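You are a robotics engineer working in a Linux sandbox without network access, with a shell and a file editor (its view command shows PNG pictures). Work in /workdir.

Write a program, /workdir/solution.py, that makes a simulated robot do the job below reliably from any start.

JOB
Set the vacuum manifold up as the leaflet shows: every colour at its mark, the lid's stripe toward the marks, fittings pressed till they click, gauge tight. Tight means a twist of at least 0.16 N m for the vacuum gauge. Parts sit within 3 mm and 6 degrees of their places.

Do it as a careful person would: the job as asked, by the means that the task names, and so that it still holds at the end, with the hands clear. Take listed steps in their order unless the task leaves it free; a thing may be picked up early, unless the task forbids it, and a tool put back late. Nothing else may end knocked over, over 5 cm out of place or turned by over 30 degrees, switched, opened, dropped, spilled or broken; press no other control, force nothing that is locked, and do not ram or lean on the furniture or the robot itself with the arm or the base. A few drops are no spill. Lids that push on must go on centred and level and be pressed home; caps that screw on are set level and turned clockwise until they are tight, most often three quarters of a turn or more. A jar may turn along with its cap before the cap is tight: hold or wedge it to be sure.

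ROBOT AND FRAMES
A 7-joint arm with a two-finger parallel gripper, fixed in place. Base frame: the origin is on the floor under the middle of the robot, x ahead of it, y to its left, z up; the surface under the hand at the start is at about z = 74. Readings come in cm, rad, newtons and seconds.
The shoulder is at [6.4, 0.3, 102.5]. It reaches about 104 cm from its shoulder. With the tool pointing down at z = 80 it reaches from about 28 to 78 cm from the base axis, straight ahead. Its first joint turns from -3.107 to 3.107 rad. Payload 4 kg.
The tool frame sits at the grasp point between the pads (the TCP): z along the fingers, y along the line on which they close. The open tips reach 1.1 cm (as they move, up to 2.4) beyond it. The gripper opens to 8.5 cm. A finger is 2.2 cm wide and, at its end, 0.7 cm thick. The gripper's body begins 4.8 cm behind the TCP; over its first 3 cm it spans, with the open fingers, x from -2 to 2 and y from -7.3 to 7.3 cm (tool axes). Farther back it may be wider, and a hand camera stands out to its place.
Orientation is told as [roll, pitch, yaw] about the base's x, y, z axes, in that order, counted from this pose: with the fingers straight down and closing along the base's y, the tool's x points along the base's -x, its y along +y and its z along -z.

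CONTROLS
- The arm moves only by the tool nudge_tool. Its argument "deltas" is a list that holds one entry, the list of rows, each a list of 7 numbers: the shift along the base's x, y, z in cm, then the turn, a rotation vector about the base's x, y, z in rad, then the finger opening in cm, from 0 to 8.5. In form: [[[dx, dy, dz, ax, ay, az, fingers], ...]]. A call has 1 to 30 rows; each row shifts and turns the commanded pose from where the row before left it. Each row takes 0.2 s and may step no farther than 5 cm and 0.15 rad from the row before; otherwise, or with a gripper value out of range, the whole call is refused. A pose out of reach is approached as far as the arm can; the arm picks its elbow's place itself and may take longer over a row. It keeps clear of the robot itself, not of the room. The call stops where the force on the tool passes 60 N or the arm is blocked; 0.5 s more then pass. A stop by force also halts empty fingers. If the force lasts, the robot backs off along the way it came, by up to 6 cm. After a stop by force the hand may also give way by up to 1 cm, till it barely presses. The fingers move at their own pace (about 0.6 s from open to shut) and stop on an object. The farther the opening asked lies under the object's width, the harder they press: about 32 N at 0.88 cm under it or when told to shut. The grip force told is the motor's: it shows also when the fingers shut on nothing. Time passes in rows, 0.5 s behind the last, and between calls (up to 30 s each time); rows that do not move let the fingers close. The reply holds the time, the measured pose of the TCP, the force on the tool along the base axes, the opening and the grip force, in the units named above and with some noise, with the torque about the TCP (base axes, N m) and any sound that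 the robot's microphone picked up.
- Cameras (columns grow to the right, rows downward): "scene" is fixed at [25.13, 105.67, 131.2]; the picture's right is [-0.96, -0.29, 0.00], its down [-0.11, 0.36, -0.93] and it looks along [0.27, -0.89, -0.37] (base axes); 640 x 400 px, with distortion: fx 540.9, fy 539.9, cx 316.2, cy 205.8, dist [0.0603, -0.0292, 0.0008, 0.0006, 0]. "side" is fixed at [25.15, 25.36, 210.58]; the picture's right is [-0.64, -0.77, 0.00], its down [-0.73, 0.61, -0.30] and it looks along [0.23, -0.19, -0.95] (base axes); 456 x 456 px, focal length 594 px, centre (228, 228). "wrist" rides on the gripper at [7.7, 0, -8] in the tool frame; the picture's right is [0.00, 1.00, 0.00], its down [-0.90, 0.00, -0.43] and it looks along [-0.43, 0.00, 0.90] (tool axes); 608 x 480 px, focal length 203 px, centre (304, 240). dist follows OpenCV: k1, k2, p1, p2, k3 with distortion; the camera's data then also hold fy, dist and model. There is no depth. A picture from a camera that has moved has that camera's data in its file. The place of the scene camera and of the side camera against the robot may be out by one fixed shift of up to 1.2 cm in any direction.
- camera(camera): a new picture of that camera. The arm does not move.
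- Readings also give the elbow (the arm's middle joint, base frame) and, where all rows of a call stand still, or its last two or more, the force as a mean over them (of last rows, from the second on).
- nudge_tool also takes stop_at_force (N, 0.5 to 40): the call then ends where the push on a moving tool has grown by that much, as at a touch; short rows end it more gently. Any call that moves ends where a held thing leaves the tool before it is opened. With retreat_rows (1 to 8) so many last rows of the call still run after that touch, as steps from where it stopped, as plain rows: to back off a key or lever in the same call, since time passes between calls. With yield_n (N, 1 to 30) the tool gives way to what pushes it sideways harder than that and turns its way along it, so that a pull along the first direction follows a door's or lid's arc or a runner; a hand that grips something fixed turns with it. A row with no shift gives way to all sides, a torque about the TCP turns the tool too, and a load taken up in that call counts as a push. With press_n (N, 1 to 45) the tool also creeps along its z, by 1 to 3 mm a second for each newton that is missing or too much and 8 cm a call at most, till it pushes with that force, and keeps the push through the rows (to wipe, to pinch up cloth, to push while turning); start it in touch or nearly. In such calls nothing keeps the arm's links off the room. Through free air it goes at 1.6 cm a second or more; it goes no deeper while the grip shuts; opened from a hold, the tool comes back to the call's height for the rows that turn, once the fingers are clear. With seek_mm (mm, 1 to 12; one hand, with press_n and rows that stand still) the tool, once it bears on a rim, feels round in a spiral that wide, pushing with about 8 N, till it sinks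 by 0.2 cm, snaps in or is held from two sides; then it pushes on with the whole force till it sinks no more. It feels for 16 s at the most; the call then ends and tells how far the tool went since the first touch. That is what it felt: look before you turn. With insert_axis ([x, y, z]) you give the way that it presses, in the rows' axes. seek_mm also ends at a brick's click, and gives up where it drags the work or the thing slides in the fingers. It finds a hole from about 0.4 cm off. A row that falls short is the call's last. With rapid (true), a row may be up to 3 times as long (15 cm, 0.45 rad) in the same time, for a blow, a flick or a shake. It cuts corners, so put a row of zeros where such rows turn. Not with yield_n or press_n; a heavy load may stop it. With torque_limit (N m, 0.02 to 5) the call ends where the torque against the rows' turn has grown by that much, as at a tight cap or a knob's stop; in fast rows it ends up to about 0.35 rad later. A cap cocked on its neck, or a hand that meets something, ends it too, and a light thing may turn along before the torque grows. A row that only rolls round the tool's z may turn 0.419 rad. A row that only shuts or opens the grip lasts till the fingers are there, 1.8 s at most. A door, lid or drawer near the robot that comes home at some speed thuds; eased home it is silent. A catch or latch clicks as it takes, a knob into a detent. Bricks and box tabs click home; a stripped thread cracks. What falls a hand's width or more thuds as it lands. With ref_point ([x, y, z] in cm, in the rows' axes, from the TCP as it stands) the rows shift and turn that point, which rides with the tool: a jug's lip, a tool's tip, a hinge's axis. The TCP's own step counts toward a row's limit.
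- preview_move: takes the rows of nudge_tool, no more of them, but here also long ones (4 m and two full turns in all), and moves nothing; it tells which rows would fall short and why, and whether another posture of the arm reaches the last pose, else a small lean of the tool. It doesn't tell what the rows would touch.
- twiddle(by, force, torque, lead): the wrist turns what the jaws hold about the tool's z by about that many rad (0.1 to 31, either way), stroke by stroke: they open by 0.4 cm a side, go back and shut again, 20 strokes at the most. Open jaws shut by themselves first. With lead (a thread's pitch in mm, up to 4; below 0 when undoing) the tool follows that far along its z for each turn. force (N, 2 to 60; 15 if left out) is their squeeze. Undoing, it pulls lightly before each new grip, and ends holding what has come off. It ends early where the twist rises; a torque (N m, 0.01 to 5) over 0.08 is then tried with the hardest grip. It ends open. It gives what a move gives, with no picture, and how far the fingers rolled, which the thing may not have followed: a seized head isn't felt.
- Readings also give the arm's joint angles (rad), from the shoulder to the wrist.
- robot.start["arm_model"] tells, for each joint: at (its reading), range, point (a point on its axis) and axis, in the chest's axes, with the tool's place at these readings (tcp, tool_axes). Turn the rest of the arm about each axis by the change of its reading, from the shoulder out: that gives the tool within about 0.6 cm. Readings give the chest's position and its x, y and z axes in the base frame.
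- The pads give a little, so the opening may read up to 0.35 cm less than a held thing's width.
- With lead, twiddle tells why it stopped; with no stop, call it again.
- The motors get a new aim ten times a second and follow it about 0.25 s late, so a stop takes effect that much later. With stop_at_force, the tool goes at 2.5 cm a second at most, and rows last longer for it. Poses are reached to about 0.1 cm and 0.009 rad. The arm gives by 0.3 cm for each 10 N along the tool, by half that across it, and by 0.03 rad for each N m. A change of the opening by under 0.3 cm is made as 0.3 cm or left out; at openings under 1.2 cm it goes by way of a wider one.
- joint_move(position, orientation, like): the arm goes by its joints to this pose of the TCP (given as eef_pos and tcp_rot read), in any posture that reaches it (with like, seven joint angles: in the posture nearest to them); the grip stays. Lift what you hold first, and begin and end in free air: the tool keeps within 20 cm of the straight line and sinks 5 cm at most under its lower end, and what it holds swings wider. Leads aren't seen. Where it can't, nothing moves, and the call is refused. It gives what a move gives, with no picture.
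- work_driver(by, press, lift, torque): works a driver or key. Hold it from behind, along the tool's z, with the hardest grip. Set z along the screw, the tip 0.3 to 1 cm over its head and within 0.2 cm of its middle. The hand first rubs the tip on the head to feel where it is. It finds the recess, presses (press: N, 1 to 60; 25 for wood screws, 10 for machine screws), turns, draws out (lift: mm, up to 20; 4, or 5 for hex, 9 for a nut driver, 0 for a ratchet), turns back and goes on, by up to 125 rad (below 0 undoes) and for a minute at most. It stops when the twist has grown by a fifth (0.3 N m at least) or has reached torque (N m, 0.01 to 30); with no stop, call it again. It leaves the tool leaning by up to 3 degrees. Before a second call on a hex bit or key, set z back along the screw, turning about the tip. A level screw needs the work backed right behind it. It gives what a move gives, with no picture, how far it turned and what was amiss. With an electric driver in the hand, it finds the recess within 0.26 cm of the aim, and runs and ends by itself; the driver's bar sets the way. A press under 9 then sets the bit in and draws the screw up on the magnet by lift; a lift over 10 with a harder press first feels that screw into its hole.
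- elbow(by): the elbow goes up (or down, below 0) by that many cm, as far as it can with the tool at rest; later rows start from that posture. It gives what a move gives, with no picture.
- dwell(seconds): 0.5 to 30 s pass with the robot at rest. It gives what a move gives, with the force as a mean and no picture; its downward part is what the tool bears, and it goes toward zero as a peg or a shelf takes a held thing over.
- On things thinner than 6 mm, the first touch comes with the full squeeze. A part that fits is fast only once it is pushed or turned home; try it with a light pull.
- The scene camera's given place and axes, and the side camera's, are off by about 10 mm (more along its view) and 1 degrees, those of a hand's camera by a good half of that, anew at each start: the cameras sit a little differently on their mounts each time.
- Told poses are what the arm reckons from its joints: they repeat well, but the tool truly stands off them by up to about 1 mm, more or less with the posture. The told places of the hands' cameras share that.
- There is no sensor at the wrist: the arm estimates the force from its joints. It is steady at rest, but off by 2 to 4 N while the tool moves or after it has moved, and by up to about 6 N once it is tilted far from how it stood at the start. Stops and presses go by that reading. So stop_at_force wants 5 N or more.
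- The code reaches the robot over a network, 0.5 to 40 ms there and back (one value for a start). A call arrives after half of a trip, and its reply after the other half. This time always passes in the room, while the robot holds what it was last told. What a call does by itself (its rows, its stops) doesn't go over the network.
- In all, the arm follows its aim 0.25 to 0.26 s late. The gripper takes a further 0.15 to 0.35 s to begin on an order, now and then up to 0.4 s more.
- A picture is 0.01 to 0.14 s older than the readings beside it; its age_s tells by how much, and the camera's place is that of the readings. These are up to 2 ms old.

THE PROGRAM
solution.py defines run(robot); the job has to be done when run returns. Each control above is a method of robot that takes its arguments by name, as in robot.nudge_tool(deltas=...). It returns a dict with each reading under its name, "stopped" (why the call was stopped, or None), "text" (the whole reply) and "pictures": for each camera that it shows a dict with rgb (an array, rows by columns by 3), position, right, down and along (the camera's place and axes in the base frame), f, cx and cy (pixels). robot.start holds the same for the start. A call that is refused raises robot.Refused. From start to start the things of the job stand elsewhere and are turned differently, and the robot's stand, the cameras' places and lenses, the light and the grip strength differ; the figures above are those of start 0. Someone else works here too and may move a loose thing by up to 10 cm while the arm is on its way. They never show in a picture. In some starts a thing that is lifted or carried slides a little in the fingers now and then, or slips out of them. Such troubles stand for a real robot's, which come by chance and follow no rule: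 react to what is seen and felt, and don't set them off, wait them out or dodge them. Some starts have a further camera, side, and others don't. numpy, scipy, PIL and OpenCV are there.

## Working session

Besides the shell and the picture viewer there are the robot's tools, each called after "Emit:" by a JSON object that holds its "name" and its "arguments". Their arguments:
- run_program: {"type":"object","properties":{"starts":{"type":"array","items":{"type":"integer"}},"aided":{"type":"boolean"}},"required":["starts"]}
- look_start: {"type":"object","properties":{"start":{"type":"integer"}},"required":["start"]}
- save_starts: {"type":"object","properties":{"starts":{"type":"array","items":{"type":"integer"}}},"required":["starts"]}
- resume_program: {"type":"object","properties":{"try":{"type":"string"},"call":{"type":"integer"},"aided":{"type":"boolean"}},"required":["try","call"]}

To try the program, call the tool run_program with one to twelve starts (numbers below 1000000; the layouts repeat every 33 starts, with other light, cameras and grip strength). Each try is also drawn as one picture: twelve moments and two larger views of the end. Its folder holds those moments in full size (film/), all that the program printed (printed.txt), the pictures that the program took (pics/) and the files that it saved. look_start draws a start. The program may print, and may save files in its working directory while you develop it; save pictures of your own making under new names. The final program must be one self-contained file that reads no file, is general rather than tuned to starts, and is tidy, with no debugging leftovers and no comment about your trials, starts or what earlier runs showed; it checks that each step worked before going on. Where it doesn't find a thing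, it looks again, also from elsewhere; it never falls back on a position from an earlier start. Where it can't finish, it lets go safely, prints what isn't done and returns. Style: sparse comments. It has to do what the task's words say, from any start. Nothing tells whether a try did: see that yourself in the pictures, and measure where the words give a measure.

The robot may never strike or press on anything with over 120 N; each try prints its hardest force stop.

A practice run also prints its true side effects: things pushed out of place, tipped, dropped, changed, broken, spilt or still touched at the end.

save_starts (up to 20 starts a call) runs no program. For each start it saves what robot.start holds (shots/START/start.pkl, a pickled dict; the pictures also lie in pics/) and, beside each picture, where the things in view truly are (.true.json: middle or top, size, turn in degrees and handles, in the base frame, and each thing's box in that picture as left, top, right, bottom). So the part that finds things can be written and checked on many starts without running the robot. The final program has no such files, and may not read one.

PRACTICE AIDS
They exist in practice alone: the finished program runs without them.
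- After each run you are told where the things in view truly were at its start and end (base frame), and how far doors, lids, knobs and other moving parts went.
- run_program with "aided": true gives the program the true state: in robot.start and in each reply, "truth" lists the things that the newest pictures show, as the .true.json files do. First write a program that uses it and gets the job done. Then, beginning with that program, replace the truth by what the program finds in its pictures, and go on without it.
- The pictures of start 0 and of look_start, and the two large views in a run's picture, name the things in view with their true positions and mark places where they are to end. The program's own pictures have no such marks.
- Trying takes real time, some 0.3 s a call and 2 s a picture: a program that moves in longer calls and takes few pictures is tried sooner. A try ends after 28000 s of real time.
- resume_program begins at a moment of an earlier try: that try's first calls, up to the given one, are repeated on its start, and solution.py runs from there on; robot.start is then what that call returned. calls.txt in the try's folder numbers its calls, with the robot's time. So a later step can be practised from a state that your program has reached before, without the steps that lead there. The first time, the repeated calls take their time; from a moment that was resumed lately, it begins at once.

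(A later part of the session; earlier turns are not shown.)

View /workdir/runs/049_start224/film.png

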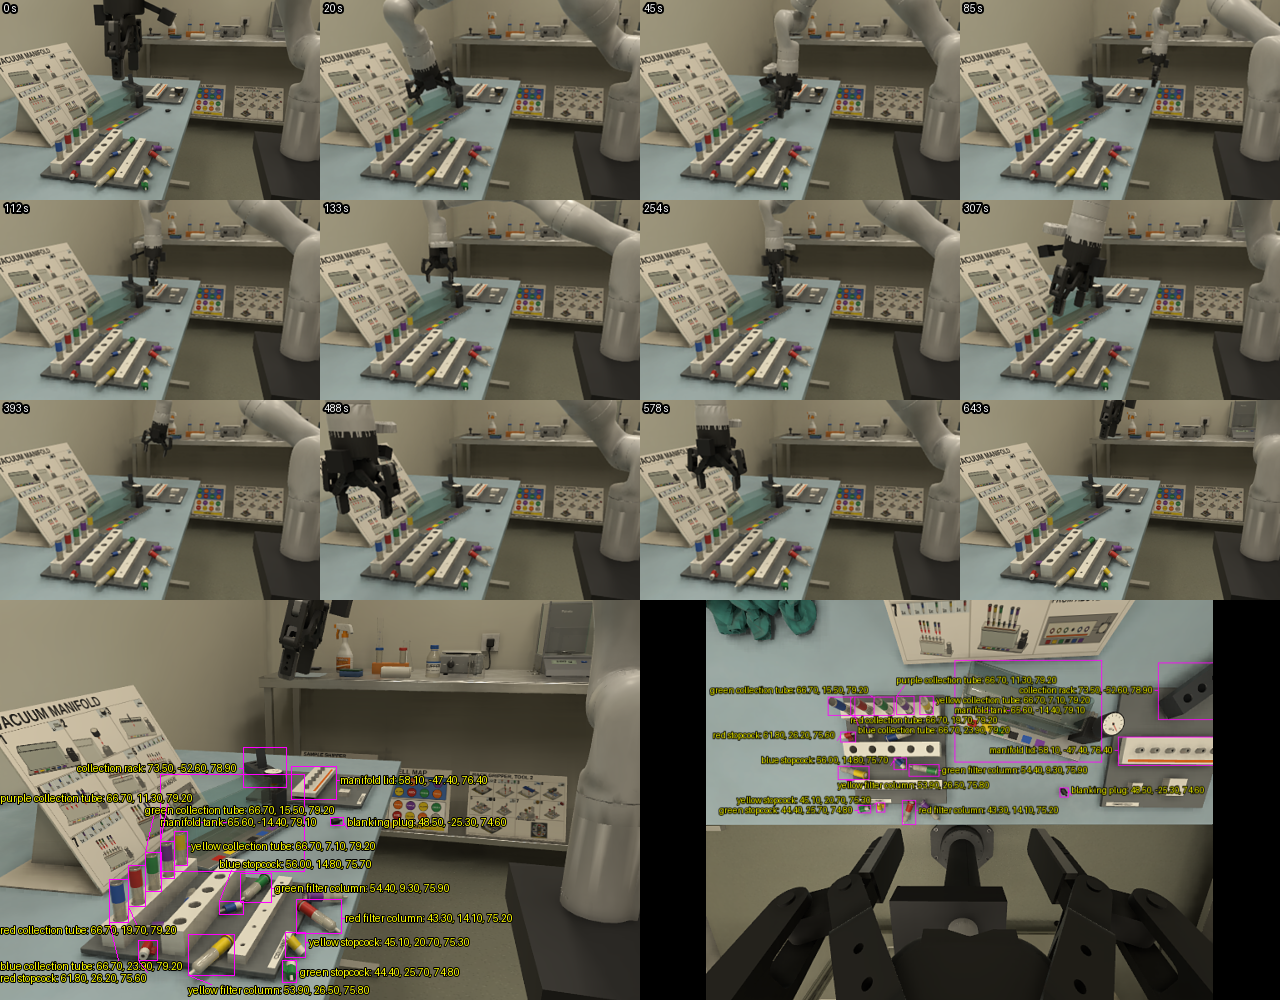

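```bash
cd /workdir; grep -n "MARK lid" runs/049_start207/log.txt; awk '$1>=330 && $1<=760' runs/049_start207/log.txt | grep -v "  look\|sight\|refit\|  push\|hover" | cut -c1-170 | head -170
```

```text
426: 443   888 MARK lid True real 1000
 331   719   over [0.01 0.01 2.69] tilt [0.1 0.2] F [ 2.3 -0.8  3.2]
 332   722   lowered [0.04 0.   0.58] tilt [0.1 0. ] F [ 0.7 -1.3  2.5] False
 334   724   down [ 0.06 -0.05 -0.25] tilt [0.2 0. ] F [ 2.8 -2.9  1.6] False
 338   728 blue tube trouble 1.6
 343   733   at [63.02 -6.72 75.65] [ 0.01 -0.07  1.  ] yaw -15.9 seat [62.98 -7.08 75.83]
 343   733 MARK blue tube True real 852
 343   733 purple tube trouble 1.4
 347   738   at [69.46 24.73 75.31] [ 0. -0.  1.] yaw -6.0 seat [ 63.13 -10.28  75.83]
 347   738   grip cost 0.00 open 2.66 lean 0 [0.   0.   8.15] axis [ 0.  0. -1.] tried 1
 351   749   last look 0.72 56 aside 0.06, all 0.80 [0. 0. 0.]
 354   752   at grip [-0.06 -0.   -0.  ] [ 1.8 -1.1  2.1] None
 355   753   shut 1.52 of 1.56 33.5 [ 1.5 -1.   1.5] None
 358   755   hold firm 0.31 57 [ 0.02  0.01 -0.   -0.   -0.   -0.    0.    0.   -0.    0.11] slid 0.88 [ 0.32  0.03 -0.   -0.    0.   -0.   -0.    0.   -0.   -0.01]
 360   761   hold firm 0.91 61 [ 0.    0.01 -0.    0.    0.    0.    0.    0.   -0.    0.06] slid 0.91 [ 0.    0.01 -0.    0.    0.01  0.    0.    0.   -0.    0.04]
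 362   762   hold firm 0.91 61 [ 0.    0.   -0.    0.    0.    0.   -0.    0.   -0.    0.06] slid 0.92 [ 0.    0.01 -0.    0.    0.    0.   -0.    0.   -0.    0.04]
 364   764   over [-0.03  0.07  2.6 ] tilt [ 0.  -0.1] F [2.1 0.6 1.1]
 365   766   lowered [-0.04  0.02  0.53] tilt [ 0.  -0.1] F [ 2.7 -0.9  2.9] False
 367   769   down [-0.04  0.06 -0.32] tilt [ 0.  -0.1] F [ 0.9 -0.1  1.3] False
 371   773 purple tube trouble 1.6
 376   778   at [ 62.99 -10.51  75.56] [0. 0. 1.] yaw -135.6 seat [ 62.93 -10.42  75.83]
 376   778 MARK purple tube True real 890
 376   778 green tube trouble 2.6
 380   784   at [69.91 28.89 75.27] [ 0. -0.  1.] yaw -6.0 seat [63.28 -0.38 75.83]
 380   784   grip cost 0.15 open 2.66 lean 0 [0.  0.  8.9] axis [ 0.  0. -1.] tried 1
 384   798   last look 0.73 53 aside 0.08, all 0.76 [0.   0.01 0.01]
 387   801   at grip [ 0.08 -0.07  0.07] [ 2.3 -2.9  3.5] None
 388   802   shut 1.56 of 1.56 33.8 [ 2.2 -3.2  3.5] None
 391   804   hold firm 0.34 63 [ 0.03  0.02 -0.   -0.    0.    0.   -0.    0.   -0.    0.17] slid 0.88 [ 0.33  0.04 -0.   -0.    0.    0.    0.    0.   -0.    0.05]
 394   816   hold firm 0.81 66 [ 0.    0.   -0.    0.    0.    0.    0.   -0.   -0.    0.07] slid 0.76 [-0.03 -0.   -0.01 -0.    0.02 -0.    0.   -0.   -0.    0.16]
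 396   817   over [-0.01  0.03  2.73] tilt [-0.1 -0.1] F [ 1.6 -0.8  3.6]
 397   820   lowered [0.09 0.04 0.63] tilt [-0.   0.1] F [ 1.  -3.3  2.4] False
 399   822   down [ 0.08  0.02 -0.28] tilt [-0. -0.] F [ 2.4 -0.8  2.6] False
 403   826 green tube trouble 2.8
 408   832   at [63.33 -0.4  75.4 ] [0. 0. 1.] yaw 89.1 seat [63.05 -0.43 75.83]
 408   832 MARK green tube True real 939
 408   832 lid trouble 0.2
 412   836   at [ 55.11 -32.42  75.05] [ 0. -0.  1.] yaw -98.3 seat [63.07 -2.13 83.6 ]
 412   836   grip cost 0.00 open 6.90 lean 0 [0.   0.   2.71] axis [ 0.  0. -1.] tried 1
 416   843   last look 0.89 336 aside 0.09, all 0.89 [0.02 0.08 0.  ]
 419   846   at grip [ 0.05 -0.07 -0.  ] [ 1.2 -0.5  3.8] None
 420   848   shut 5.80 of 5.80 33.4 [ 2.4 -0.1  1.9] None
 423   850   hold firm 0.76 281 [ 0.1   0.03 -0.   -0.   -0.01  0.   -0.    0.   -0.    0.15] slid 0.80 [ 0.18  0.03 -0.12  0.   -0.01  0.   -0.    0.    0.    0.13]
 425   852   tank 0.83 [ 0.11 -0.19  0.  ]
 427   854   hold firm 0.72 281 [ 0.04 -0.01 -0.    0.   -0.   -0.    0.   -0.   -0.    0.17] slid 0.72 [ 0.07  0.01 -0.15 -0.01  0.01  0.   -0.   -0.    0.    0.15]
 429   856   over [0.02 0.02 1.07] tilt [ 0.3 -0. ] F [ 2.2 -1.2 -1.7]
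 430   858   lowered [0.06 0.05 0.39] tilt [ 0.3 -0. ] F [1.3 0.8 0.5] True
 431   867   sought [-0.09 -0.11 -0.12] tilt [ 0.  -0.1] F [ 2.5 -1.3  1. ]
 432   869   pressed 12 [-0.09 -0.11 -0.13] tilt [ 0.1 -0.1] F [ 0.  -1.5 10.7]
 433   871   eased [-0.1  -0.1  -0.12] tilt [ 0.  -0.1] F [ 1.5 -1.2  1.6]
 437   875 lid trouble 0.4
 443   888   at [63.2  -2.25 83.62] [ 0. -0.  1.] yaw -90.9 seat [63.07 -2.13 83.6 ]
 443   888 MARK lid True real 1000
 443   888 yellow stopcock trouble 0.2
 448   900   at [39.2  19.85 74.61] [0.01 1.   0.  ] yaw 179.5 seat [63.14  2.82 85.49]
 448   900   grip cost 0.90 open 2.25 lean 65 [-0.64  1.42  4.3 ] axis [-0.42  0.   -0.91] tried 1
 453   912   last look 0.20 59 aside 0.23, all 0.40 [-0. -0.  0.]
 453   912   SETBACK it has been moved
 455   914 green stopcock trouble 0.2
 464   933   at [53.23 11.43 74.61] [-0.5  -0.86 -0.  ] yaw 149.8 seat [63.09 -0.48 85.49]
 464   933   grip cost 0.90 open 2.25 lean 65 [-0.63 -1.42  4.3 ] axis [-0.42 -0.   -0.91] tried 1
 468   940   last look 0.24 63 aside 0.16, all 0.50 [-0.01  0.01  0.  ]
 471   943   at grip [-0.07 -0.03  0.02] [-0.1  0.5  3.8] None
 472   944   shut 1.08 of 1.15 33.6 [1.7 1.9 4.6] None
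 475   946   hold firm 0.14 31 [ 0.04 -0.   -0.   -0.    0.    0.   -0.    0.   -0.    0.17] slid 0.54 [ 0.19  0.03 -0.   -0.    0.02 -0.    0.01  0.   -0.    0.03]
 477   953   hold firm 0.56 33 [-0.    0.01 -0.   -0.    0.   -0.    0.01  0.   -0.   -0.03] slid 0.56 [-0.02  0.01 -0.   -0.    0.02 -0.    0.01  0.   -0.   -0.05]
 479   955   over [0.08 0.06 1.26] tilt [-0.  -0.2] F [1.  0.8 2.9]
 480   957   tap [ 0.   -0.02  0.65] tilt [-0.  -0.2] F [1.6 1.1 2.7] True
 483   961   tap [-0.05  0.12  0.63] tilt [-0.  -0.2] F [ 1.9 -0.5  3.5] True
 486   966   tap [ 0.06 -0.19  0.65] tilt [-0.  -0.2] F [2.3 0.  3.5] True
 489   970   tap [ 0.   -0.01  0.65] tilt [-0.  -0.2] F [0.  1.2 4.9] True
 492   974   tap [ 0.12 -0.02  0.65] tilt [-0.  -0.2] F [2.9 1.4 4.6] True
 495   980   tap [-0.1   0.59 -0.16] tilt [-0.1 -0.2] F [ 1.8 -0.6  6.8] False
 498   986   tap [-0.59 -0.07 -0.15] tilt [ 0.  -0.2] F [ 1.9 -0.5  2.9] True
 501   993   tap [ 0.33  0.42 -0.15] tilt [ 0.  -0.2] F [ 2.3 -0.2  3.5] True
 504   997   tap [ 0.13 -0.32  0.84] tilt [ 0.  -0.2] F [ 2.3 -0.9  1.3] True
 507  1002   tap [0.77 0.07 0.26] tilt [ 0.  -0.1] F [ 2.3 -0.9  4. ] True
 510  1008   tap [-0.12  0.23 -0.14] tilt [ 0.1 -0.2] F [2.5 0.8 5.8] True
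 513  1014   tap [ 0.12 -0.45 -0.03] tilt [ 0.1 -0.2] F [2.7 0.9 2.4] True
 517  1018 green stopcock trouble 0.4
 523  1032   at [63.16 -0.52 85.65] [ 0. -0.  1.] yaw -47.9 seat [63.29 -0.41 85.49]
 527  1038   last look 0.53 51 aside 0.15, all 0.45 [-0. -0.  0.]
 530  1041   at grip [ 0.01 -0.01 -0.03] [ 1.8 -0.2  2.6] None
 531  1041   wing -50.7 (was -48.0) score 0.93 0 [-0.18  0.06 -4.82]
 534  1043   wing -49.0 (was -50.7) score 0.97 0 [ 0.08 -0.01 -4.88]
 537  1046   shut 1.04 of 1.15 33.8 [-0.1 -0.3  0.6] None
 537  1046   turn -129.9 rel -22.5
 538  1050   turn -0.1 rel 107.4
 539  1050   turned wing -3.0 score 0.95
 540  1053   pressed 15 [ 0.13 -0.14  0.03] tilt [-0.5  0. ] F [-3.9 -4.6 15.3]
 541  1054   HEARD snap
 541  1054   pressed 24 [ 0.1  -0.13 -0.09] tilt [-0.6 -0.1] F [-6.3 -5.6 24.5]
 542  1057   eased [ 0.09 -0.15 -0.09] tilt [-0.6 -0.1] F [ 1.5 -5.9  4.7]
 546  1061 MARK green stopcock True real 1195
 546  1061 blue stopcock trouble 0.2
 555  1084   searched ['red column'] missing ['red column']
 555  1084   at [47.1  46.48 74.61] [ 0. -1. -0.] yaw 0.1 seat [63.35 -7.03 85.49]
 555  1084   grip cost 1.09 open 2.25 lean 37 [-0.86  1.96  3.55] axis [ 0.8  0.  -0.6] tried 1
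 559  1088   last look 0.73 61 aside 0.26, all 0.62 [-0.01  0.01  0.  ]
 562  1092   at grip [0.09 0.03 0.02] [ 0.5 -0.8  2.7] None
 563  1093   shut 1.08 of 1.15 33.6 [ 0.2 -0.4  3.9] None
 566  1095   hold firm 0.32 25 [-0.01  0.01  0.   -0.    0.   -0.    0.01  0.    0.    0.03] slid 0.67 [ 0.22  0.02 -0.01 -0.   -0.14  0.   -0.02  0.   -0.   -0.09]
 569  1102   hold firm 0.69 27 [ 0.02  0.01 -0.   -0.   -0.    0.   -0.    0.   -0.   -0.11] slid 0.66 [ 0.02  0.01  0.   -0.    0.01  0.   -0.01  0.   -0.   -0.12]
 571  1104   over [0.03 0.02 1.24] tilt [0.1 0. ] F [1.  0.1 6.2]
 572  1106   tap [-0.03 -0.05  0.88] tilt [-0.3 -0.1] F [1.5 1.9 5.4] True
 575  1110   tap [-0.01  0.    0.9 ] tilt [-0.5 -0.1] F [1.  1.8 4.5] True
 578  1113   tap [-0.05  0.15  0.89] tilt [-0.   0.2] F [0.5 1.7 4.3] True
 581  1117   tap [ 0.13 -0.08  0.88] tilt [0.5 0. ] F [0.5 1.5 3.4] True
 584  1120   tap [-0.13  0.03  0.88] tilt [0.  0.2] F [2.6 1.7 5.1] True
 587  1125   tap [0.04 0.59 0.11] tilt [0.1 0.2] F [2.  1.2 3.6] True
 590  1131   tap [-0.71 -0.13  0.09] tilt [-0.  -0.3] F [2.5 0.9 6.7] True
 593  1135   tap [ 0.09 -0.21  0.89] tilt [0.1 0.2] F [1.1 0.9 6. ] True
 596  1139   tap [ 0.8  -0.2   0.89] tilt [0.  0.3] F [-0.6  1.1  4.7] True
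 599  1143   tap [ 0.25 -0.2   0.89] tilt [-0.1 -0.2] F [-0.2  0.   5.1] True
 602  1148   tap [0.41 0.5  0.1 ] tilt [-0.1 -0.2] F [-0.6  1.3  5.6] True
 605  1154   tap [ 0.3  -0.33  0.22] tilt [0.  0.3] F [ 2.7 -0.3  5.8] True
 609  1158 blue stopcock trouble 0.4
 614  1162   searched ['blue stopcock'] missing ['blue stopcock']
 624  1173   at [63.01 -7.27 85.63] [-0.  0.  1.] yaw 116.4 seat [63.4  -6.84 85.49]
 624  1173   grip cost 0.12 open 2.25 lean 0 [0.   0.   4.77] axis [ 0.  0. -1.] tried 1
 628  1179   last look 0.48 47 aside 0.16, all 0.46 [0.   0.01 0.01]
 631  1182   at grip [-0.04 -0.01  0.01] [ 1.1 -1.1  3. ] None
 632  1183   shut 1.12 of 1.15 33.8 [ 3.2 -1.3  1.4] None
 635  1185   hold firm 0.60 30 [ 0.09  0.03 -0.    0.    0.    0.   -0.02  0.   -0.   -0.  ] slid 0.67 [ 0.11  0.03  0.   -0.    0.02  0.    0.    0.   -0.   -0.2 ]
 637  1192   hold firm 0.63 29 [ 0.    0.01 -0.    0.    0.    0.   -0.01  0.   -0.   -0.03] slid 0.64 [-0.    0.    0.    0.    0.02  0.    0.    0.   -0.   -0.12]
 639  1193   hold firm 0.62 29 [ 0.    0.   -0.    0.    0.    0.   -0.    0.   -0.   -0.03] slid 0.63 [-0.01 -0.    0.    0.    0.02 -0.    0.01 -0.   -0.   -0.11]
 641  1194   over [ 0.01 -0.04  1.22] tilt [-0.  -0.1] F [ 2.6 -0.7  0.2]
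 642  1196   tap [ 0.04 -0.    0.69] tilt [-0.  -0.1] F [ 2.1 -2.3  2.8] True
 645  1201   tap [-0.12 -0.07  0.71] tilt [-0.  -0.1] F [ 1.5 -0.6  2.7] True
 648  1204   tap [-0.03  0.18  0.7 ] tilt [-0.  -0.1] F [ 1.  -1.5  3.5] True
 651  1209   tap [0.06 0.08 0.72] tilt [-0.  -0.1] F [ 2.5 -1.   1.7] True
 654  1212   tap [ 0.01 -0.12  0.7 ] tilt [-0.  -0.1] F [ 3.1 -1.5  2.4] True
 657  1217   tap [-0.55 -0.17  0.69] tilt [-0.  -0.1] F [ 1.2 -1.1  1.1] True
 660  1223   tap [ 0.03  0.52 -0.1 ] tilt [-0.  -0.1] F [ 0.6 -0.4  3.5] True
 663  1228   tap [-0.14 -0.2   0.36] tilt [-0.  -0.1] F [ 0.5 -0.4  1.9] True
 667  1232 blue stopcock trouble 0.6
 673  1246   at [62.94 -7.09 85.6 ] [ 0.01 -0.    1.  ] yaw -15.6 seat [63.08 -7.13 85.49]
 677  1254   last look 0.57 51 aside 0.08, all 0.50 [-0.   -0.02  0.  ]
 680  1258   at grip [0.06 0.03 0.03] [ 3.  -1.6  1.7] None
 681  1258   wing -18.4 (was -15.9) score 0.92 0 [-0.05 -0.07 -4.83]
 684  1260   wing -17.0 (was -18.4) score 0.94 0 [ 0.03  0.01 -4.87]
 687  1263   shut 1.04 of 1.15 33.7 [ 0.8 -2.2 -1.3] None
 687  1263   turn -162.2 rel -22.7
 688  1268   turn -0.2 rel 139.3
 689  1268   turned wing -6.8 score 0.93
 693  1272   SETBACK its wing has not followed
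 695  1274 purple stopcock trouble 0.2
 700  1280   at [49.48 35.56 75.66] [ 0.08 -1.   -0.  ] yaw 4.7 seat [ 63.31 -10.33  85.49]
 700  1280   grip cost 1.50 open 2.25 lean 37 [-0.93  2.07  3.38] axis [ 0.8  0.  -0.6] tried 1
 704  1285   last look 0.69 61 aside 0.35, all 0.66 [0.09 0.07 0.26]
 707  1288   at grip [ 0.04 -0.06 -0.01] [0.4 0.3 2.7] None
 708  1290   shut 1.04 of 1.15 34.0 [0.5 0.3 2.5] None
 711  1292   hold firm 0.12 24 [ 0.01 -0.   -0.    0.   -0.   -0.    0.   -0.   -0.    0.04] slid 0.61 [ 0.37  0.03 -0.    0.   -0.02  0.    0.05  0.   -0.   -0.13]
 711  1292   SETBACK it slides in the fingers
 711  1292    put_back
 719  1300 plug trouble 0.2
 724  1309   at [ 36.91 -22.25  74.6 ] [0.73 0.68 0.  ] yaw -47.0 seat [63.39 -3.73 85.49]
 724  1309   grip cost 0.91 open 2.30 lean 45 [-1.15 -1.68  2.77] axis [ 0.71 -0.   -0.71] tried 1
 728  1318   last look 0.92 33 aside 0.40, all 0.81 [-0.08  0.02  0.2 ]
 731  1322   at grip [-0.05 -0.11 -0.04] [ 2.3 -5.6 -0.2] None
 732  1323   shut 1.24 of 1.20 33.7 [ 2.4 -5.7 -0.5] None
 735  1325   hold firm 0.02 14 [ 0. -0. -0.  0. -0. -0.  0. -0. -0.  0.] slid 0.84 [ 0.35  0.04 -0.01  0.   -0.05  0.   -0.    0.   -0.    0.17]
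 735  1325   SETBACK it slides in the fingers
 735  1325    put_back
 743  1334 red stopcock trouble 0.2
 752  1352   at [51.3  32.08 75.66] [ 0.14 -0.99 -0.  ] yaw 7.8 seat [63.5   6.17 85.49]
 752  1352   hindered by ['purple stopcock']
 756  1361   grip cost 0.87 open 2.25 lean 45 [-0.8   1.87  1.57] axis [-0.71  0.    0.71] tried 1
 760  1372   last look 0.63 64 aside 0.39, all 0.55 [ 0. -0.  0.]
```

View /workdir/runs/049_start207/film.png

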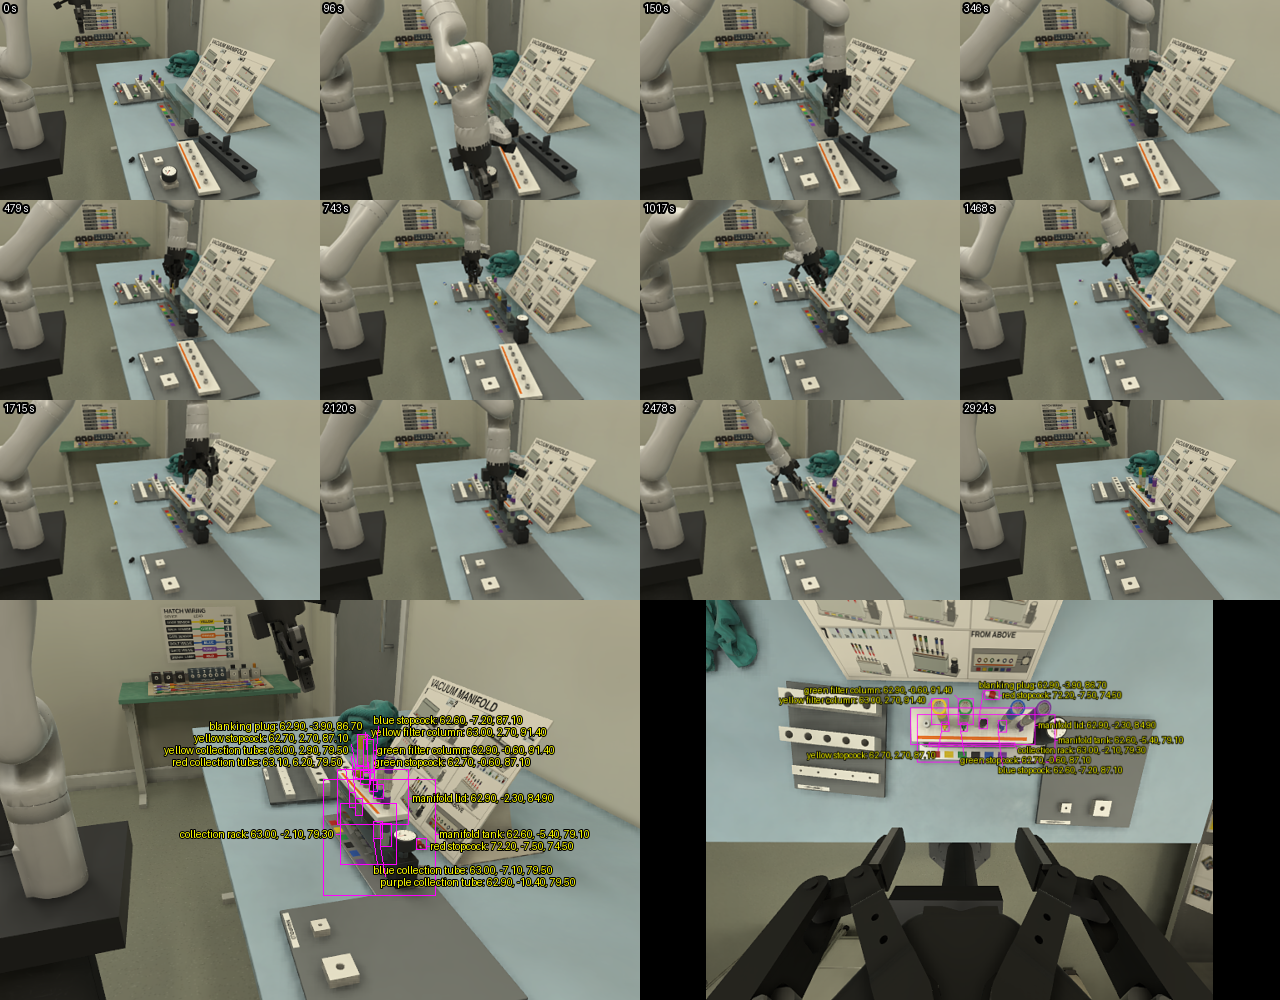

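```bash
cd /workdir; grep -h calibrated runs/049*/log.txt | cut -c1-260; head -60 runs/049_start207/log.txt | cut -c1-170; cat dev/t_cal.py
```

```text
  13    22 calibrated 5 True [62.56 -1.91 74.  ] -68.61 [ 7.42 -0.66 -7.3 ] [ 0.17  0.23 -0.05] [0.17 0.16 0.15 0.24 0.14] [0.03 0.02 0.02 0.02 0.  ]
  25    51 calibrated 10 True [62.56 -1.91 74.  ] -68.47 [ 7.39 -0.66 -7.3 ] [ 0.24  0.28 -0.19] [0.21 0.16 0.21 0.24 0.15 0.26 0.17 0.16 0.18 0.19] [0.03 0.02 0.03 0.02 0.01 0.02 0.02 0.01 0.01 0.03]
  13    23 calibrated 5 True [62.26  2.92 74.  ] -92.83 [ 8.37  0.01 -9.34] [-0.2  -0.24  0.49] [0.17 0.14 0.15 0.13 0.14] [0.03 0.03 0.11 0.16 0.14]
  25    52 calibrated 9 True [62.2   2.96 74.  ] -92.29 [ 8.46 -0.02 -9.3 ] [-0.35  0.02 -0.01] [0.19 0.15 0.18 0.16 0.12 0.26 0.15 0.17 0.18] [0.07 0.05 0.12 0.17 0.18 0.09 0.03 0.07 0.16]
  13    26 calibrated 5 True [60.71 -6.94 74.  ] -100.00 [ 7.54 -0.41 -7.52] [-0.44  0.57 -0.01] [0.24 0.17 0.23 0.15 0.25] [0.02 0.03 0.02 0.01 0.04]
  25    55 calibrated 9 True [60.72 -6.95 74.  ] -100.03 [ 7.52 -0.44 -7.53] [-0.4   0.61  0.05] [0.34 0.19 0.37 0.26 0.22 0.34 0.33 0.24 0.25] [0.02 0.04 0.02 0.01 0.03 0.01 0.02 0.01 0.04]
  13    27 calibrated 5 True [62.63 -5.69 74.  ] -66.77 [ 7.64  0.37 -7.53] [-0.34 -0.31  0.16] [0.2  0.16 0.18 0.23 0.18] [0.04 0.13 0.13 0.06 0.07]
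  25    58 calibrated 10 True [62.63 -5.66 74.  ] -66.41 [ 7.7   0.39 -7.54] [-0.51 -0.27 -0.21] [0.26 0.18 0.26 0.25 0.18 0.21 0.23 0.23 0.21 0.23] [0.03 0.13 0.12 0.09 0.07 0.05 0.05 0.04 0.04 0.05]
  13    21 calibrated 4 True [66.75 -1.75 74.  ] 92.87 [ 8.34 -0.22 -8.22] [0.02 0.26 0.15] [0.19 0.2  0.22 0.14] [0.01 0.01 0.01 0.01]
  25    53 calibrated 8 True [66.75 -1.75 74.  ] 92.78 [ 8.35 -0.21 -8.23] [0.03 0.21 0.23] [0.19 0.19 0.24 0.14 0.35 0.2  0.16 0.2 ] [0.01 0.02 0.02 0.01 0.02 0.04 0.02 0.02]
  13    22 calibrated 5 True [ 66.77 -11.54  74.  ] -106.15 [ 7.37 -0.19 -8.03] [-0.41 -0.82  0.14] [0.15 0.1  0.25 0.12 0.17] [0.01 0.02 0.01 0.01 0.02]
  25    45 calibrated 9 True [ 66.76 -11.55  74.  ] -106.18 [ 7.37 -0.2  -8.02] [-0.42 -0.8   0.15] [0.15 0.14 0.25 0.16 0.15 0.15 0.15 0.19 0.16] [0.01 0.03 0.02 0.01 0.03 0.02 0.04 0.   0.06]
  13    26 calibrated 5 True [53.62  2.94 74.  ] 72.14 [ 7.88  0.47 -8.5 ] [0.09 0.47 0.5 ] [0.23 0.11 0.17 0.14 0.31] [0.   0.04 0.03 0.02 0.02]
  26    61 calibrated 10 True [53.63  2.98 74.  ] 71.65 [ 7.85  0.43 -8.52] [0.13 0.4  1.  ] [0.25 0.12 0.18 0.15 0.27 0.29 0.2  0.28 0.14 0.14] [0.02 0.03 0.04 0.01 0.02 0.02 0.01 0.01 0.05 0.03]
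   5    10   look 0
   7    13   look 1
   9    15   look 2
  11    20   look 3
  13    23   look 4
  13    23 calibrated 5 True [62.26  2.92 74.  ] -92.83 [ 8.37  0.01 -9.34] [-0.2  -0.24  0.49] [0.17 0.14 0.15 0.13 0.14] [0.03 0.03 0.11 0.16 0.14]
  15    30   look 5
  17    32   look 6
  19    33   look 7
  21    36   look 8
  23    39   look 9
  25    52   look 10
  25    52 calibrated 9 True [62.2   2.96 74.  ] -92.29 [ 8.46 -0.02 -9.3 ] [-0.35  0.02 -0.01] [0.19 0.15 0.18 0.16 0.12 0.26 0.15 0.17 0.18] [0.07 0.05 0.12 0.17 0.18 0
  27    56   look 11
  29    58   look 12
  31    60   look 13
  33    62   look 14
  35    63   look 15
  35    63 MARK survey real 156
  35    63 missing ['purple column']
  35    63 gauge trouble 0.2
  37    96   look 16
  39    98   look 17
  39    98   refit lid tray 0.68 303 [ 0.21 -0.02 -0.  ]
  39    98   refit gauge 0.80 473 [-0.07 -0.57 -0.61]
  39    98   searched ['purple column'] missing ['purple column']
  39    98   at [ 45.72 -34.56  75.53] [-0. -0.  1.] yaw -0.2 seat [ 61.56 -13.02  80.6 ]
  39    98   grip cost 0.00 open 5.25 lean 0 [0.   0.   4.25] axis [ 0.  0. -1.] tried 1
  43   110   look 18
  43   110   last look 0.69 158 aside 0.12, all 0.79 [-0.01  0.02 -0.01]
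  46   114   at grip [-0.04 -0.02 -0.03] [ 2.  -0.7  3. ] None
  47   115   shut 4.20 of 4.15 33.9 [ 2.2 -2.5  2.8] None
  50   117   look 19
  50   117   hold firm 0.15 136 [ 0.17 -0.11 -0.   -0.   -0.    0.    0.   -0.   -0.    0.45] slid 0.64 [ 0.39  0.05 -0.08  0.01  0.04 -0.    0.    0.   -0.    0.73]
  53   128   look 20
  53   128   hold firm 0.59 132 [-0.01  0.01 -0.    0.   -0.   -0.    0.    0.    0.    0.72] slid 0.60 [-0.03  0.01 -0.04 -0.   -0.02  0.   -0.    0.   -0.    0.46]
  53   128   sight tank 0.69 314 [ 0.15 -0.1   0.01  0.06]
  53   128   hover error [ 0.32  0.11 -1.03 -0.   -0.    0.  ]
  55   129   look 21
  55   129   hold firm 0.57 135 [-0.    0.   -0.   -0.   -0.   -0.    0.    0.    0.    0.65] slid 0.57 [-0.02  0.   -0.03 -0.   -0.02  0.   -0.    0.   -0.    0.37]
  55   129   sight tank 0.66 303 [ 0.17 -0.1   0.02 -0.02]
  55   129   hover error [ 0.   -0.05 -0.04  0.    0.01  0.  ]
  57   131   over [-0.02  0.05  1.  ] tilt [0.1 0.1] F [-0.3 -3.1 -0.1]
  58   132   lowered [-0.02  0.03  0.34] tilt [0.1 0.1] F [3.9 0.3 3.2] True
  59   150   push 6 {'seek_mm': 2.0} {'stopped': None, 'the tool went since the first touch': [-0.22, -0.12, -0.01]}
  59   150   sought [ 0.1  -0.12  0.33] tilt [-0.4  0.1] F [ 1.8 -3.   6.6]
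  61   151   look 22
  61   151   hold firm 0.54 135 [-0.01 -0.   -0.    0.   -0.   -0.   -0.   -0.    0.    0.58] slid 0.54 [-0.03 -0.01 -0.02  0.   -0.03 -0.    0.   -0.   -0.    0.22]
  61   151   sight tank 0.67 308 [ 0.15 -0.09  0.02 -0.01]
  61   151   hover error [ 0.33  0.06  0.08  0.   -0.   -0.  ]
  63   151   look 23
  63   151   hold firm 0.58 135 [-0.    0.   -0.   -0.   -0.   -0.    0.    0.    0.    0.55] slid 0.58 [-0.01  0.   -0.04 -0.   -0.01  0.   -0.    0.   -0.    0.41]
  63   151   sight tank 0.67 309 [ 0.01 -0.07  0.01 -0.05]
  63   151   hover error [-0.23 -0.04 -0.04  0.   -0.   -0.  ]
  65   152   look 24
  65   152   hold firm 0.56 136 [-0.   -0.   -0.    0.   -0.   -0.    0.   -0.    0.    0.51] slid 0.55 [-0.01 -0.   -0.03  0.   -0.01 -0.    0.   -0.   -0.    0.34]
  65   152   sight tank 0.66 311 [-0.11 -0.09  0.01 -0.14]
  65   152   hover error [-0.14  0.   -0.    0.01  0.   -0.  ]
  67   154   over [ 0.01 -0.03  0.93] tilt [-0.4 -0.1] F [1.5 0.3 0.1]
  68   155   lowered [-0.   -0.01  0.32] tilt [-0.4 -0.1] F [ 0.6 -2.2  2.5] True
from rl import *
import time
def truth(n):
    for k in range(1000,1080):
        if k%33==n%33:
            t=json.load(open(f'/workdir/shots/{k}/pics/000_wrist.true.json'))['things'][0]; assert 'tank' in t['name']; return t
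L=[]; lib.log=lambda *a: L.append(a); R=[]
for name in sys.argv[1:]:
    name=os.path.basename(name); r=Run(name); n=[i for i,l in enumerate(open(r.d+'/log.txt')) if 'calibrated' in l]
    if len(n)!=2: continue
    lines=open(r.d+'/log.txt').readlines(); first=sum('  look' in l for l in lines[:n[0]]); second=sum('  look' in l for l in lines[:n[1]])
    t=truth(int(name.split('start')[1])); old=Pose(*r.S[second]['things']['tank'][0]); out=[np.degrees(old.yaw)-t['yaw']]
    r.lens.mount=MOUNT; views=[r.view(k) for k in range(second)]; p=find_tank(views[:1]) or find_tank(views)
    p+=(TABLE-p.p[2])*Z
    p,ok=calibrate(r.lens,p,views[:first]); out.append(np.degrees(p.yaw)-t['yaw']); t0=time.time()
    p,ok=calibrate(r.lens,p,views); out.append(np.degrees(p.yaw)-t['yaw']); R.append(out)
    print(name,np.array(out),p((3.1,-0.35,0))[:2]-t['centre'][:2],L[-1][1],L[-1][2],*L[-1][5:7],'%.2f %.2f'%(L[-1][7].max(),L[-1][8].max()),'%.1fs'%(time.time()-t0))
print(np.mean(R,0),np.std(R,0))
```

```bash
cd /workdir; awk '$1>=130 && $1<=330' runs/049_start207/log.txt | grep -v "  look\|  push\|hover" | cut -c1-190 | head -150; cat runs/049_start207/pics/000_wrist.json; ls runs/049_start207/pics | head -20
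```

```text
 130   361   refit red tube 0.89 212 [ 0.04 -0.04 -0.1 ]
 130   361   refit green tube 0.75 222 [ 0.05  0.01 -0.04]
 130   361   refit blue tube 0.74 213 [ 0.06 -0.08 -0.02]
 130   361   refit green column 0.66 195 [-0.07  0.    0.  ]
 130   361   searched ['purple column'] missing ['purple column']
 130   361   at [61.88 34.68 75.3 ] [ 0. -0.  1.] yaw 0.0 seat [62.74 11.3  75.83]
 130   361   grip cost 0.00 open 2.66 lean 0 [0.   0.   8.15] axis [ 0.  0. -1.] tried 1
 134   373   last look 0.80 56 aside 0.08, all 0.89 [0.   0.01 0.  ]
 137   376   at grip [ 0.02  0.07 -0.03] [ 0.8 -0.6  3.1] None
 138   377   shut 1.56 of 1.56 33.9 [ 0.8 -0.9  3.2] None
 141   379   hold firm 0.26 58 [ 0.02 -0.01 -0.    0.    0.   -0.    0.   -0.   -0.    0.2 ] slid 0.89 [ 0.37  0.03 -0.    0.01  0.01 -0.    0.    0.   -0.    0.06]
 143   386   hold firm 0.90 63 [ 0.    0.01 -0.    0.    0.    0.    0.    0.   -0.    0.06] slid 0.90 [ 0.    0.01 -0.    0.    0.    0.    0.    0.   -0.    0.04]
 143   386   sight tank 0.63 149 [ 0.04 -0.08  0.01 -0.11]
 143   386   sight rack 0.57 189 [-0.03 -0.03  0.01 -0.19]
 145   388   over [0.01 0.02 2.68] tilt [0.1 0. ] F [ 2.5 -2.2  2. ]
 146   390   lowered [0.04 0.05 0.59] tilt [-0.2  0.2] F [ 0.3 -0.7  2.9] False
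 148   393   down [ 0.06 -0.04 -0.38] tilt [-0.2  0.2] F [ 1.3 -0.7  2. ] False
 152   397 red tube trouble 0.4
 157   403   refit red tube 0.74 211 [ 0.11 -0.16 -0.39]
 157   403   searched ['purple column'] missing ['purple column']
 157   403   at [62.79 11.08 75.44] [ 0. -0.  1.] yaw -137.1 seat [62.73 11.27 75.83]
 157   403 MARK red tube True real 516
 157   403 yellow tube trouble 0.2
 161   407   refit yellow tube 0.78 238 [ 0.15 -0.03 -0.  ]
 161   407   refit purple tube 0.75 254 [ 0.13 -0.1   0.05]
 161   407   searched ['purple column'] missing ['purple column']
 161   407   at [61.99 22.08 75.39] [-0. -0.  1.] yaw 0.0 seat [62.6   8.   75.83]
 161   407   grip cost 0.00 open 2.66 lean 0 [0.   0.   8.15] axis [ 0.  0. -1.] tried 1
 165   418   last look 0.70 55 aside 0.15, all 0.80 [ 0.    0.01 -0.02]
 168   421   at grip [ 0.09 -0.   -0.06] [ 2.4 -3.   2.4] None
 169   422   shut 1.56 of 1.56 33.8 [ 0.  -0.6  1.7] None
 172   424   hold firm 0.26 59 [ 0.02 -0.02  0.    0.   -0.    0.   -0.   -0.   -0.   -0.04] slid 0.73 [ 0.42  0.03 -0.01 -0.    0.08  0.    0.    0.   -0.    0.17]
 175   432   hold firm 0.76 69 [ 0.01  0.02  0.    0.    0.    0.   -0.    0.   -0.   -0.21] slid 0.77 [ 0.02  0.02  0.01  0.    0.    0.   -0.    0.    0.   -0.25]
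 175   432   sight tank 0.56 241 [-0.01 -0.11  0.09 -0.1 ]
 175   432   sight rack 0.55 277 [-0.01 -0.05  0.04  0.06]
 177   433   over [-0.04 -0.05  2.68] tilt [ 0.2 -0.4] F [ 0.2 -1.1  1.6]
 178   436   lowered [-0.06  0.02  1.8 ] tilt [ 0.2 -0.3] F [-0.3 -0.1  1.5] True
 179   453   sought [-0.06  0.08  1.69] tilt [-0.4 -0.5] F [ 3.9 -0.5  7.1]
 181   455   down [-0.   -0.1   1.75] tilt [-0.  -0.3] F [-0.1 -2.   2. ] True
 183   457   hold firm 0.67 69 [-0.01  0.    0.    0.   -0.   -0.   -0.   -0.    0.   -0.37] slid 0.80 [ 0.02  0.    0.01  0.   -0.08 -0.    0.    0.    0.   -0.22]
 183   457   sight tank 0.50 214 [-0.   -0.1   0.06 -0.03]
 183   457   sight rack 0.56 261 [-0.21 -0.15  0.07  0.14]
 185   458   over [-0.02 -0.02  2.67] tilt [0.1 0.2] F [ 2.6 -1.6  1.7]
 186   460   lowered [-0.02 -0.03  1.77] tilt [0.1 0.2] F [ 0.3 -1.7  2.8] True
 187   477   sought [-0.43  0.18  1.71] tilt [0.4 0. ] F [-1.  -2.6  8.1]
 189   479   hold firm 0.80 67 [ 0.01 -0.    0.    0.   -0.   -0.   -0.   -0.   -0.   -0.24] slid 0.80 [ 0.02 -0.   -0.   -0.   -0.07 -0.    0.   -0.    0.    0.04]
 189   479   sight tank 0.47 210 [-0.02 -0.13  0.09 -0.07]
 189   479   sight rack 0.53 265 [-0.18 -0.04  0.07 -0.31]
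 191   480   hold firm 0.80 66 [-0.    0.    0.    0.   -0.   -0.    0.    0.    0.   -0.24] slid 0.82 [-0.    0.01  0.01  0.   -0.01  0.    0.    0.    0.   -0.2 ]
 191   480   sight tank 0.49 211 [ 0.   -0.12  0.08 -0.07]
 191   480   sight rack 0.55 273 [-0.16 -0.03  0.05 -0.33]
 193   481   over [0.   0.   2.79] tilt [-0.1 -0.2] F [ 1.  -1.5  0.6]
 194   483   lowered [-0.01  0.02  1.75] tilt [-0.1 -0.2] F [ 2.3 -1.8 -0.1] True
 195   490   sought [-0.31  0.36 -0.48] tilt [-1.2 -0.1] F [ 2.2 -1.   2.6]
 197   493   hold firm 0.73 67 [ 0.01  0.01  0.   -0.   -0.    0.    0.    0.    0.   -0.27] slid 0.79 [ 0.    0.    0.01  0.   -0.04 -0.    0.    0.    0.   -0.2 ]
 197   493   sight tank 0.44 226 [-0.   -0.1   0.08 -0.07]
 197   493   sight rack 0.53 247 [-0.24 -0.    0.05 -0.01]
 199   494   hold firm 0.76 67 [ 0.01 -0.01  0.    0.   -0.   -0.   -0.   -0.    0.   -0.26] slid 0.74 [-0.05 -0.01  0.01  0.    0.01 -0.    0.   -0.    0.   -0.24]
 199   494   sight tank 0.48 213 [ 0.03 -0.1   0.07 -0.1 ]
 199   494   sight rack 0.55 269 [-0.2  -0.01  0.06 -0.07]
 201   495   over [-0.09 -0.05  2.72] tilt [-0.  -0.2] F [ 0.1 -0.8  0.5]
 202   498   lowered [-0.07  0.01  1.71] tilt [-0.  -0.2] F [2.1 1.  3. ] True
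 203   509   sought [-0.02  0.4  -0.53] tilt [ 0.4 -0.2] F [ 1.5 -1.3  2.3]
 207   514 yellow tube trouble 0.4
 212   518   refit yellow tube 0.78 260 [-0.42 -0.19  0.02]
 212   518   searched ['purple column'] missing ['purple column']
 212   518   at [62.07  7.79 75.86] [ 0.06 -0.    1.  ] yaw -152.5 seat [62.41  7.99 75.83]
 212   518 MARK yellow tube True real 616
 212   518 green tube trouble 0.2
 216   522   refit green tube 0.48 181 [ 0.05 -0.01 -0.04]
 216   522   refit purple tube 0.65 184 [-0.03  0.19 -0.  ]
 216   522   refit green column 0.35 199 [-0.04 -0.19 -0.51]
 216   522   searched ['purple column'] missing []
 216   522   at [61.94 30.52 75.31] [-0.  0.  1.] yaw 0.0 seat [62.46  4.7  75.83]
 216   522   grip cost 0.15 open 2.66 lean 0 [0.  0.  8.9] axis [ 0.  0. -1.] tried 1
 218   539   HEARD thud
 220   540   last look 0.09 52 aside 0.14, all 0.26 [ 0.   -0.01 -0.03]
 220   540   SETBACK it has been moved
 222   542 blue tube trouble 0.2
 227   546   refit blue tube 0.00 202 [ 0.04 -0.02  0.01]
 227   546   refit blue column 0.04 203 [ 0.06  0.06 -0.43]
 227   546   searched ['blue tube', 'blue column'] missing ['blue tube']
 237   559   refit green tube 0.00 206 [-0.14 -0.07 -0.19]
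 237   559   refit blue tube 0.39 288 [-0.16 -0.37 -0.74]
 237   559   refit purple tube 0.00 209 [ 0.05 -0.17 -0.1 ]
 237   559   searched ['green tube', 'purple tube'] missing ['green tube']
 237   559   at [65.82 30.05 75.09] [0. 0. 1.] yaw -0.2 seat [62.18 -1.89 75.83]
 237   559   grip cost 0.00 open 2.66 lean 0 [0.   0.   8.15] axis [ 0.  0. -1.] tried 1
 241   572   last look 0.16 67 aside 0.04, all 0.24 [-0.01 -0.02  0.05]
 241   572   SETBACK it has been moved
 243   574 purple tube trouble 0.2
 249   588   refit parts tray 0.17 346 [-0.14  0.11 -0.  ]
 249   588   refit purple tube 0.04 285 [ 0.06  0.1  -0.54]
 249   588   searched ['parts tray', 'purple tube'] missing ['parts tray']
 253   593   refit green tube 0.00 195 [-0.05  0.11 -0.27]
 253   593   refit blue tube 0.00 255 [-0.09  0.04 -0.35]
 253   593   refit purple tube 0.76 299 [ 0.13  0.07 -0.18]
 253   593   searched ['blue tube'] missing ['blue tube']
 253   593   at [66.18 27.48 75.24] [-0.  0.  1.] yaw -0.3 seat [62.04 -5.19 75.83]
 253   593   grip cost 0.00 open 2.66 lean 0 [0.   0.   8.15] axis [ 0.  0. -1.] tried 1
 257   599   last look 0.74 74 aside 0.13, all 0.77 [-0.02  0.01 -0.05]
 260   602   at grip [ 0.05 -0.01  0.01] [ 0.5 -2.   2.6] None
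 261   603   shut 1.59 of 1.56 33.5 [ 0.  -2.3  3. ] None
 263   605   SETBACK stopped in row 2: the held thing left the tool; the commanded pose is now the measured one
 265   607 green tube trouble 1.4
 270   611   refit parts tray 0.09 957 [0.11 0.02 0.  ]
 270   611   refit green tube 0.00 190 [-0.09  0.1  -0.06]
 270   611   refit blue tube 0.00 246 [-0.15 -0.17  0.1 ]
 270   611   refit green column 0.32 228 [-0.55 -0.24  0.  ]
 270   611   refit purple column 0.02 356 [0.21 0.1  0.44]
 270   611   searched ['parts tray', 'green tube', 'blue tube', 'purple tube', 'green column', 'purple column'] missing ['parts tray', 'blue tube', 'green column', 'purple column']
 274   618   refit parts tray 0.10 78 [ 0.21 -0.15  0.  ]
 274   618   refit green tube 0.06 357 [0.02 0.08 0.12]
 274   618   refit blue tube 0.35 205 [0.06 0.06 0.4 ]
 274   618   refit purple tube 0.00 307 [0.16 0.07 0.32]
 274   618   searched ['green tube', 'purple tube'] missing ['purple tube']
 278   622   refit parts tray 0.15 76 [-0.04  0.01  0.  ]
 278   622   refit green tube 0.00 337 [-0.41  0.16  0.  ]
 278   622   refit blue tube 0.00 510 [-0.03  0.07 -0.  ]
 278   622   refit purple tube 0.00 392 [-0.09 -0.03 -0.1 ]
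 278   622   searched ['green tube', 'blue tube', 'purple tube'] missing ['blue tube', 'purple tube']
 278   622   at [68.58 36.11 75.83] [-0.22 -0.97 -0.  ] yaw -12.9 seat [62.46  4.7  75.83]
 278   622   grip cost 2.00 open 2.66 lean 1 [0.37 1.78 3.07] axis [-1.    0.    0.02] tried 1
 282   640   last look 0.24 100 aside 0.23, all 0.45 [-0.03 -0.02  0.  ]
 285   643   at grip [0.12 0.15 2.72] [ 1.6 -0.4  2.3] stopped in row 4: the force on the tool changed by as much as was asked; the commanded pose now lies on the row's line, as far along as
 285   643   SETBACK the fingers met something
 287   644 blue tube trouble 1.4
 292   649   refit parts tray 0.07 971 [-0.01  0.11 -0.  ]
 292   649   refit green tube 0.55 246 [ 0.21 -0.4  -1.05]
 292   649   refit blue tube 0.00 243 [-0.04 -0.04 -0.14]
 292   649   refit purple tube 0.11 157 [ 0.03 -0.   -0.4 ]
 292   649   searched ['parts tray', 'blue tube'] missing []
 296   653   refit blue tube 0.00 274 [-0.18  0.15 -0.03]
 296   653   searched ['blue tube'] missing ['blue tube']
 312   672   tank 0.00 [ 0.87 -5.09  0.  ]
 316   697   refit blue tube 0.85 263 [ 0.11  0.08 -0.08]
 316   697   at [70.74 37.33 75.31] [ 0. -0.  1.] yaw -6.0 seat [63.18 -6.98 75.83]
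 316   697   grip cost 0.14 open 2.66 lean 8 [-0.23 -0.06  8.14] axis [ 0.14  0.   -0.99] tried 1
 320   706   last look 0.56 49 aside 0.16, all 0.74 [-0.01 -0.    0.01]
 323   709   at grip [-0.02 -0.03 -0.09] [ 3.3 -1.7  2.4] None
 324   710   shut 1.56 of 1.56 33.8 [ 1.6 -1.5  1. ] None
 327   712   hold firm 0.86 47 [ 0.01  0.05  0.   -0.   -0.   -0.    0.    0.   -0.   -0.02] slid 0.89 [ 0.02  0.04  0.   -0.01 -0.01 -0.    0.    0.   -0.   -0.01]
 329   718   hold firm 0.94 48 [-0.03  0.01  0.   -0.    0.    0.   -0.    0.    0.   -0.03] slid 0.94 [-0.04  0.01  0.    0.    0.    0.   -0.    0.    0.   -0.04]
 329   718   sight tank 0.59 238 [ 0.03 -0.1   0.03  0.2 ]
 329   718   sight rack 0.55 259 [-0.18 -0.1   0.04 -0.32]
{"position": [20.75, 36.26, 113.28], "right": [-0.0003, 1.0, 0.0022], "down": [0.9033, -0.0006, 0.4291], "along": [0.4291, 0.0021, -0.9033], "f": 202.7, "cx": 304.0, "cy": 240.0, "age_s": 0.05}000_scene.json
000_scene.png
000_side.json
000_side.png
000_wrist.json
000_wrist.png
006_wrist.json
006_wrist.png
009_wrist.json
009_wrist.png
011_wrist.json
011_wrist.png
014_wrist.json
014_wrist.png
016_wrist.json
016_wrist.png
019_wrist.json
019_wrist.png
021_wrist.json
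021_wrist.png
```

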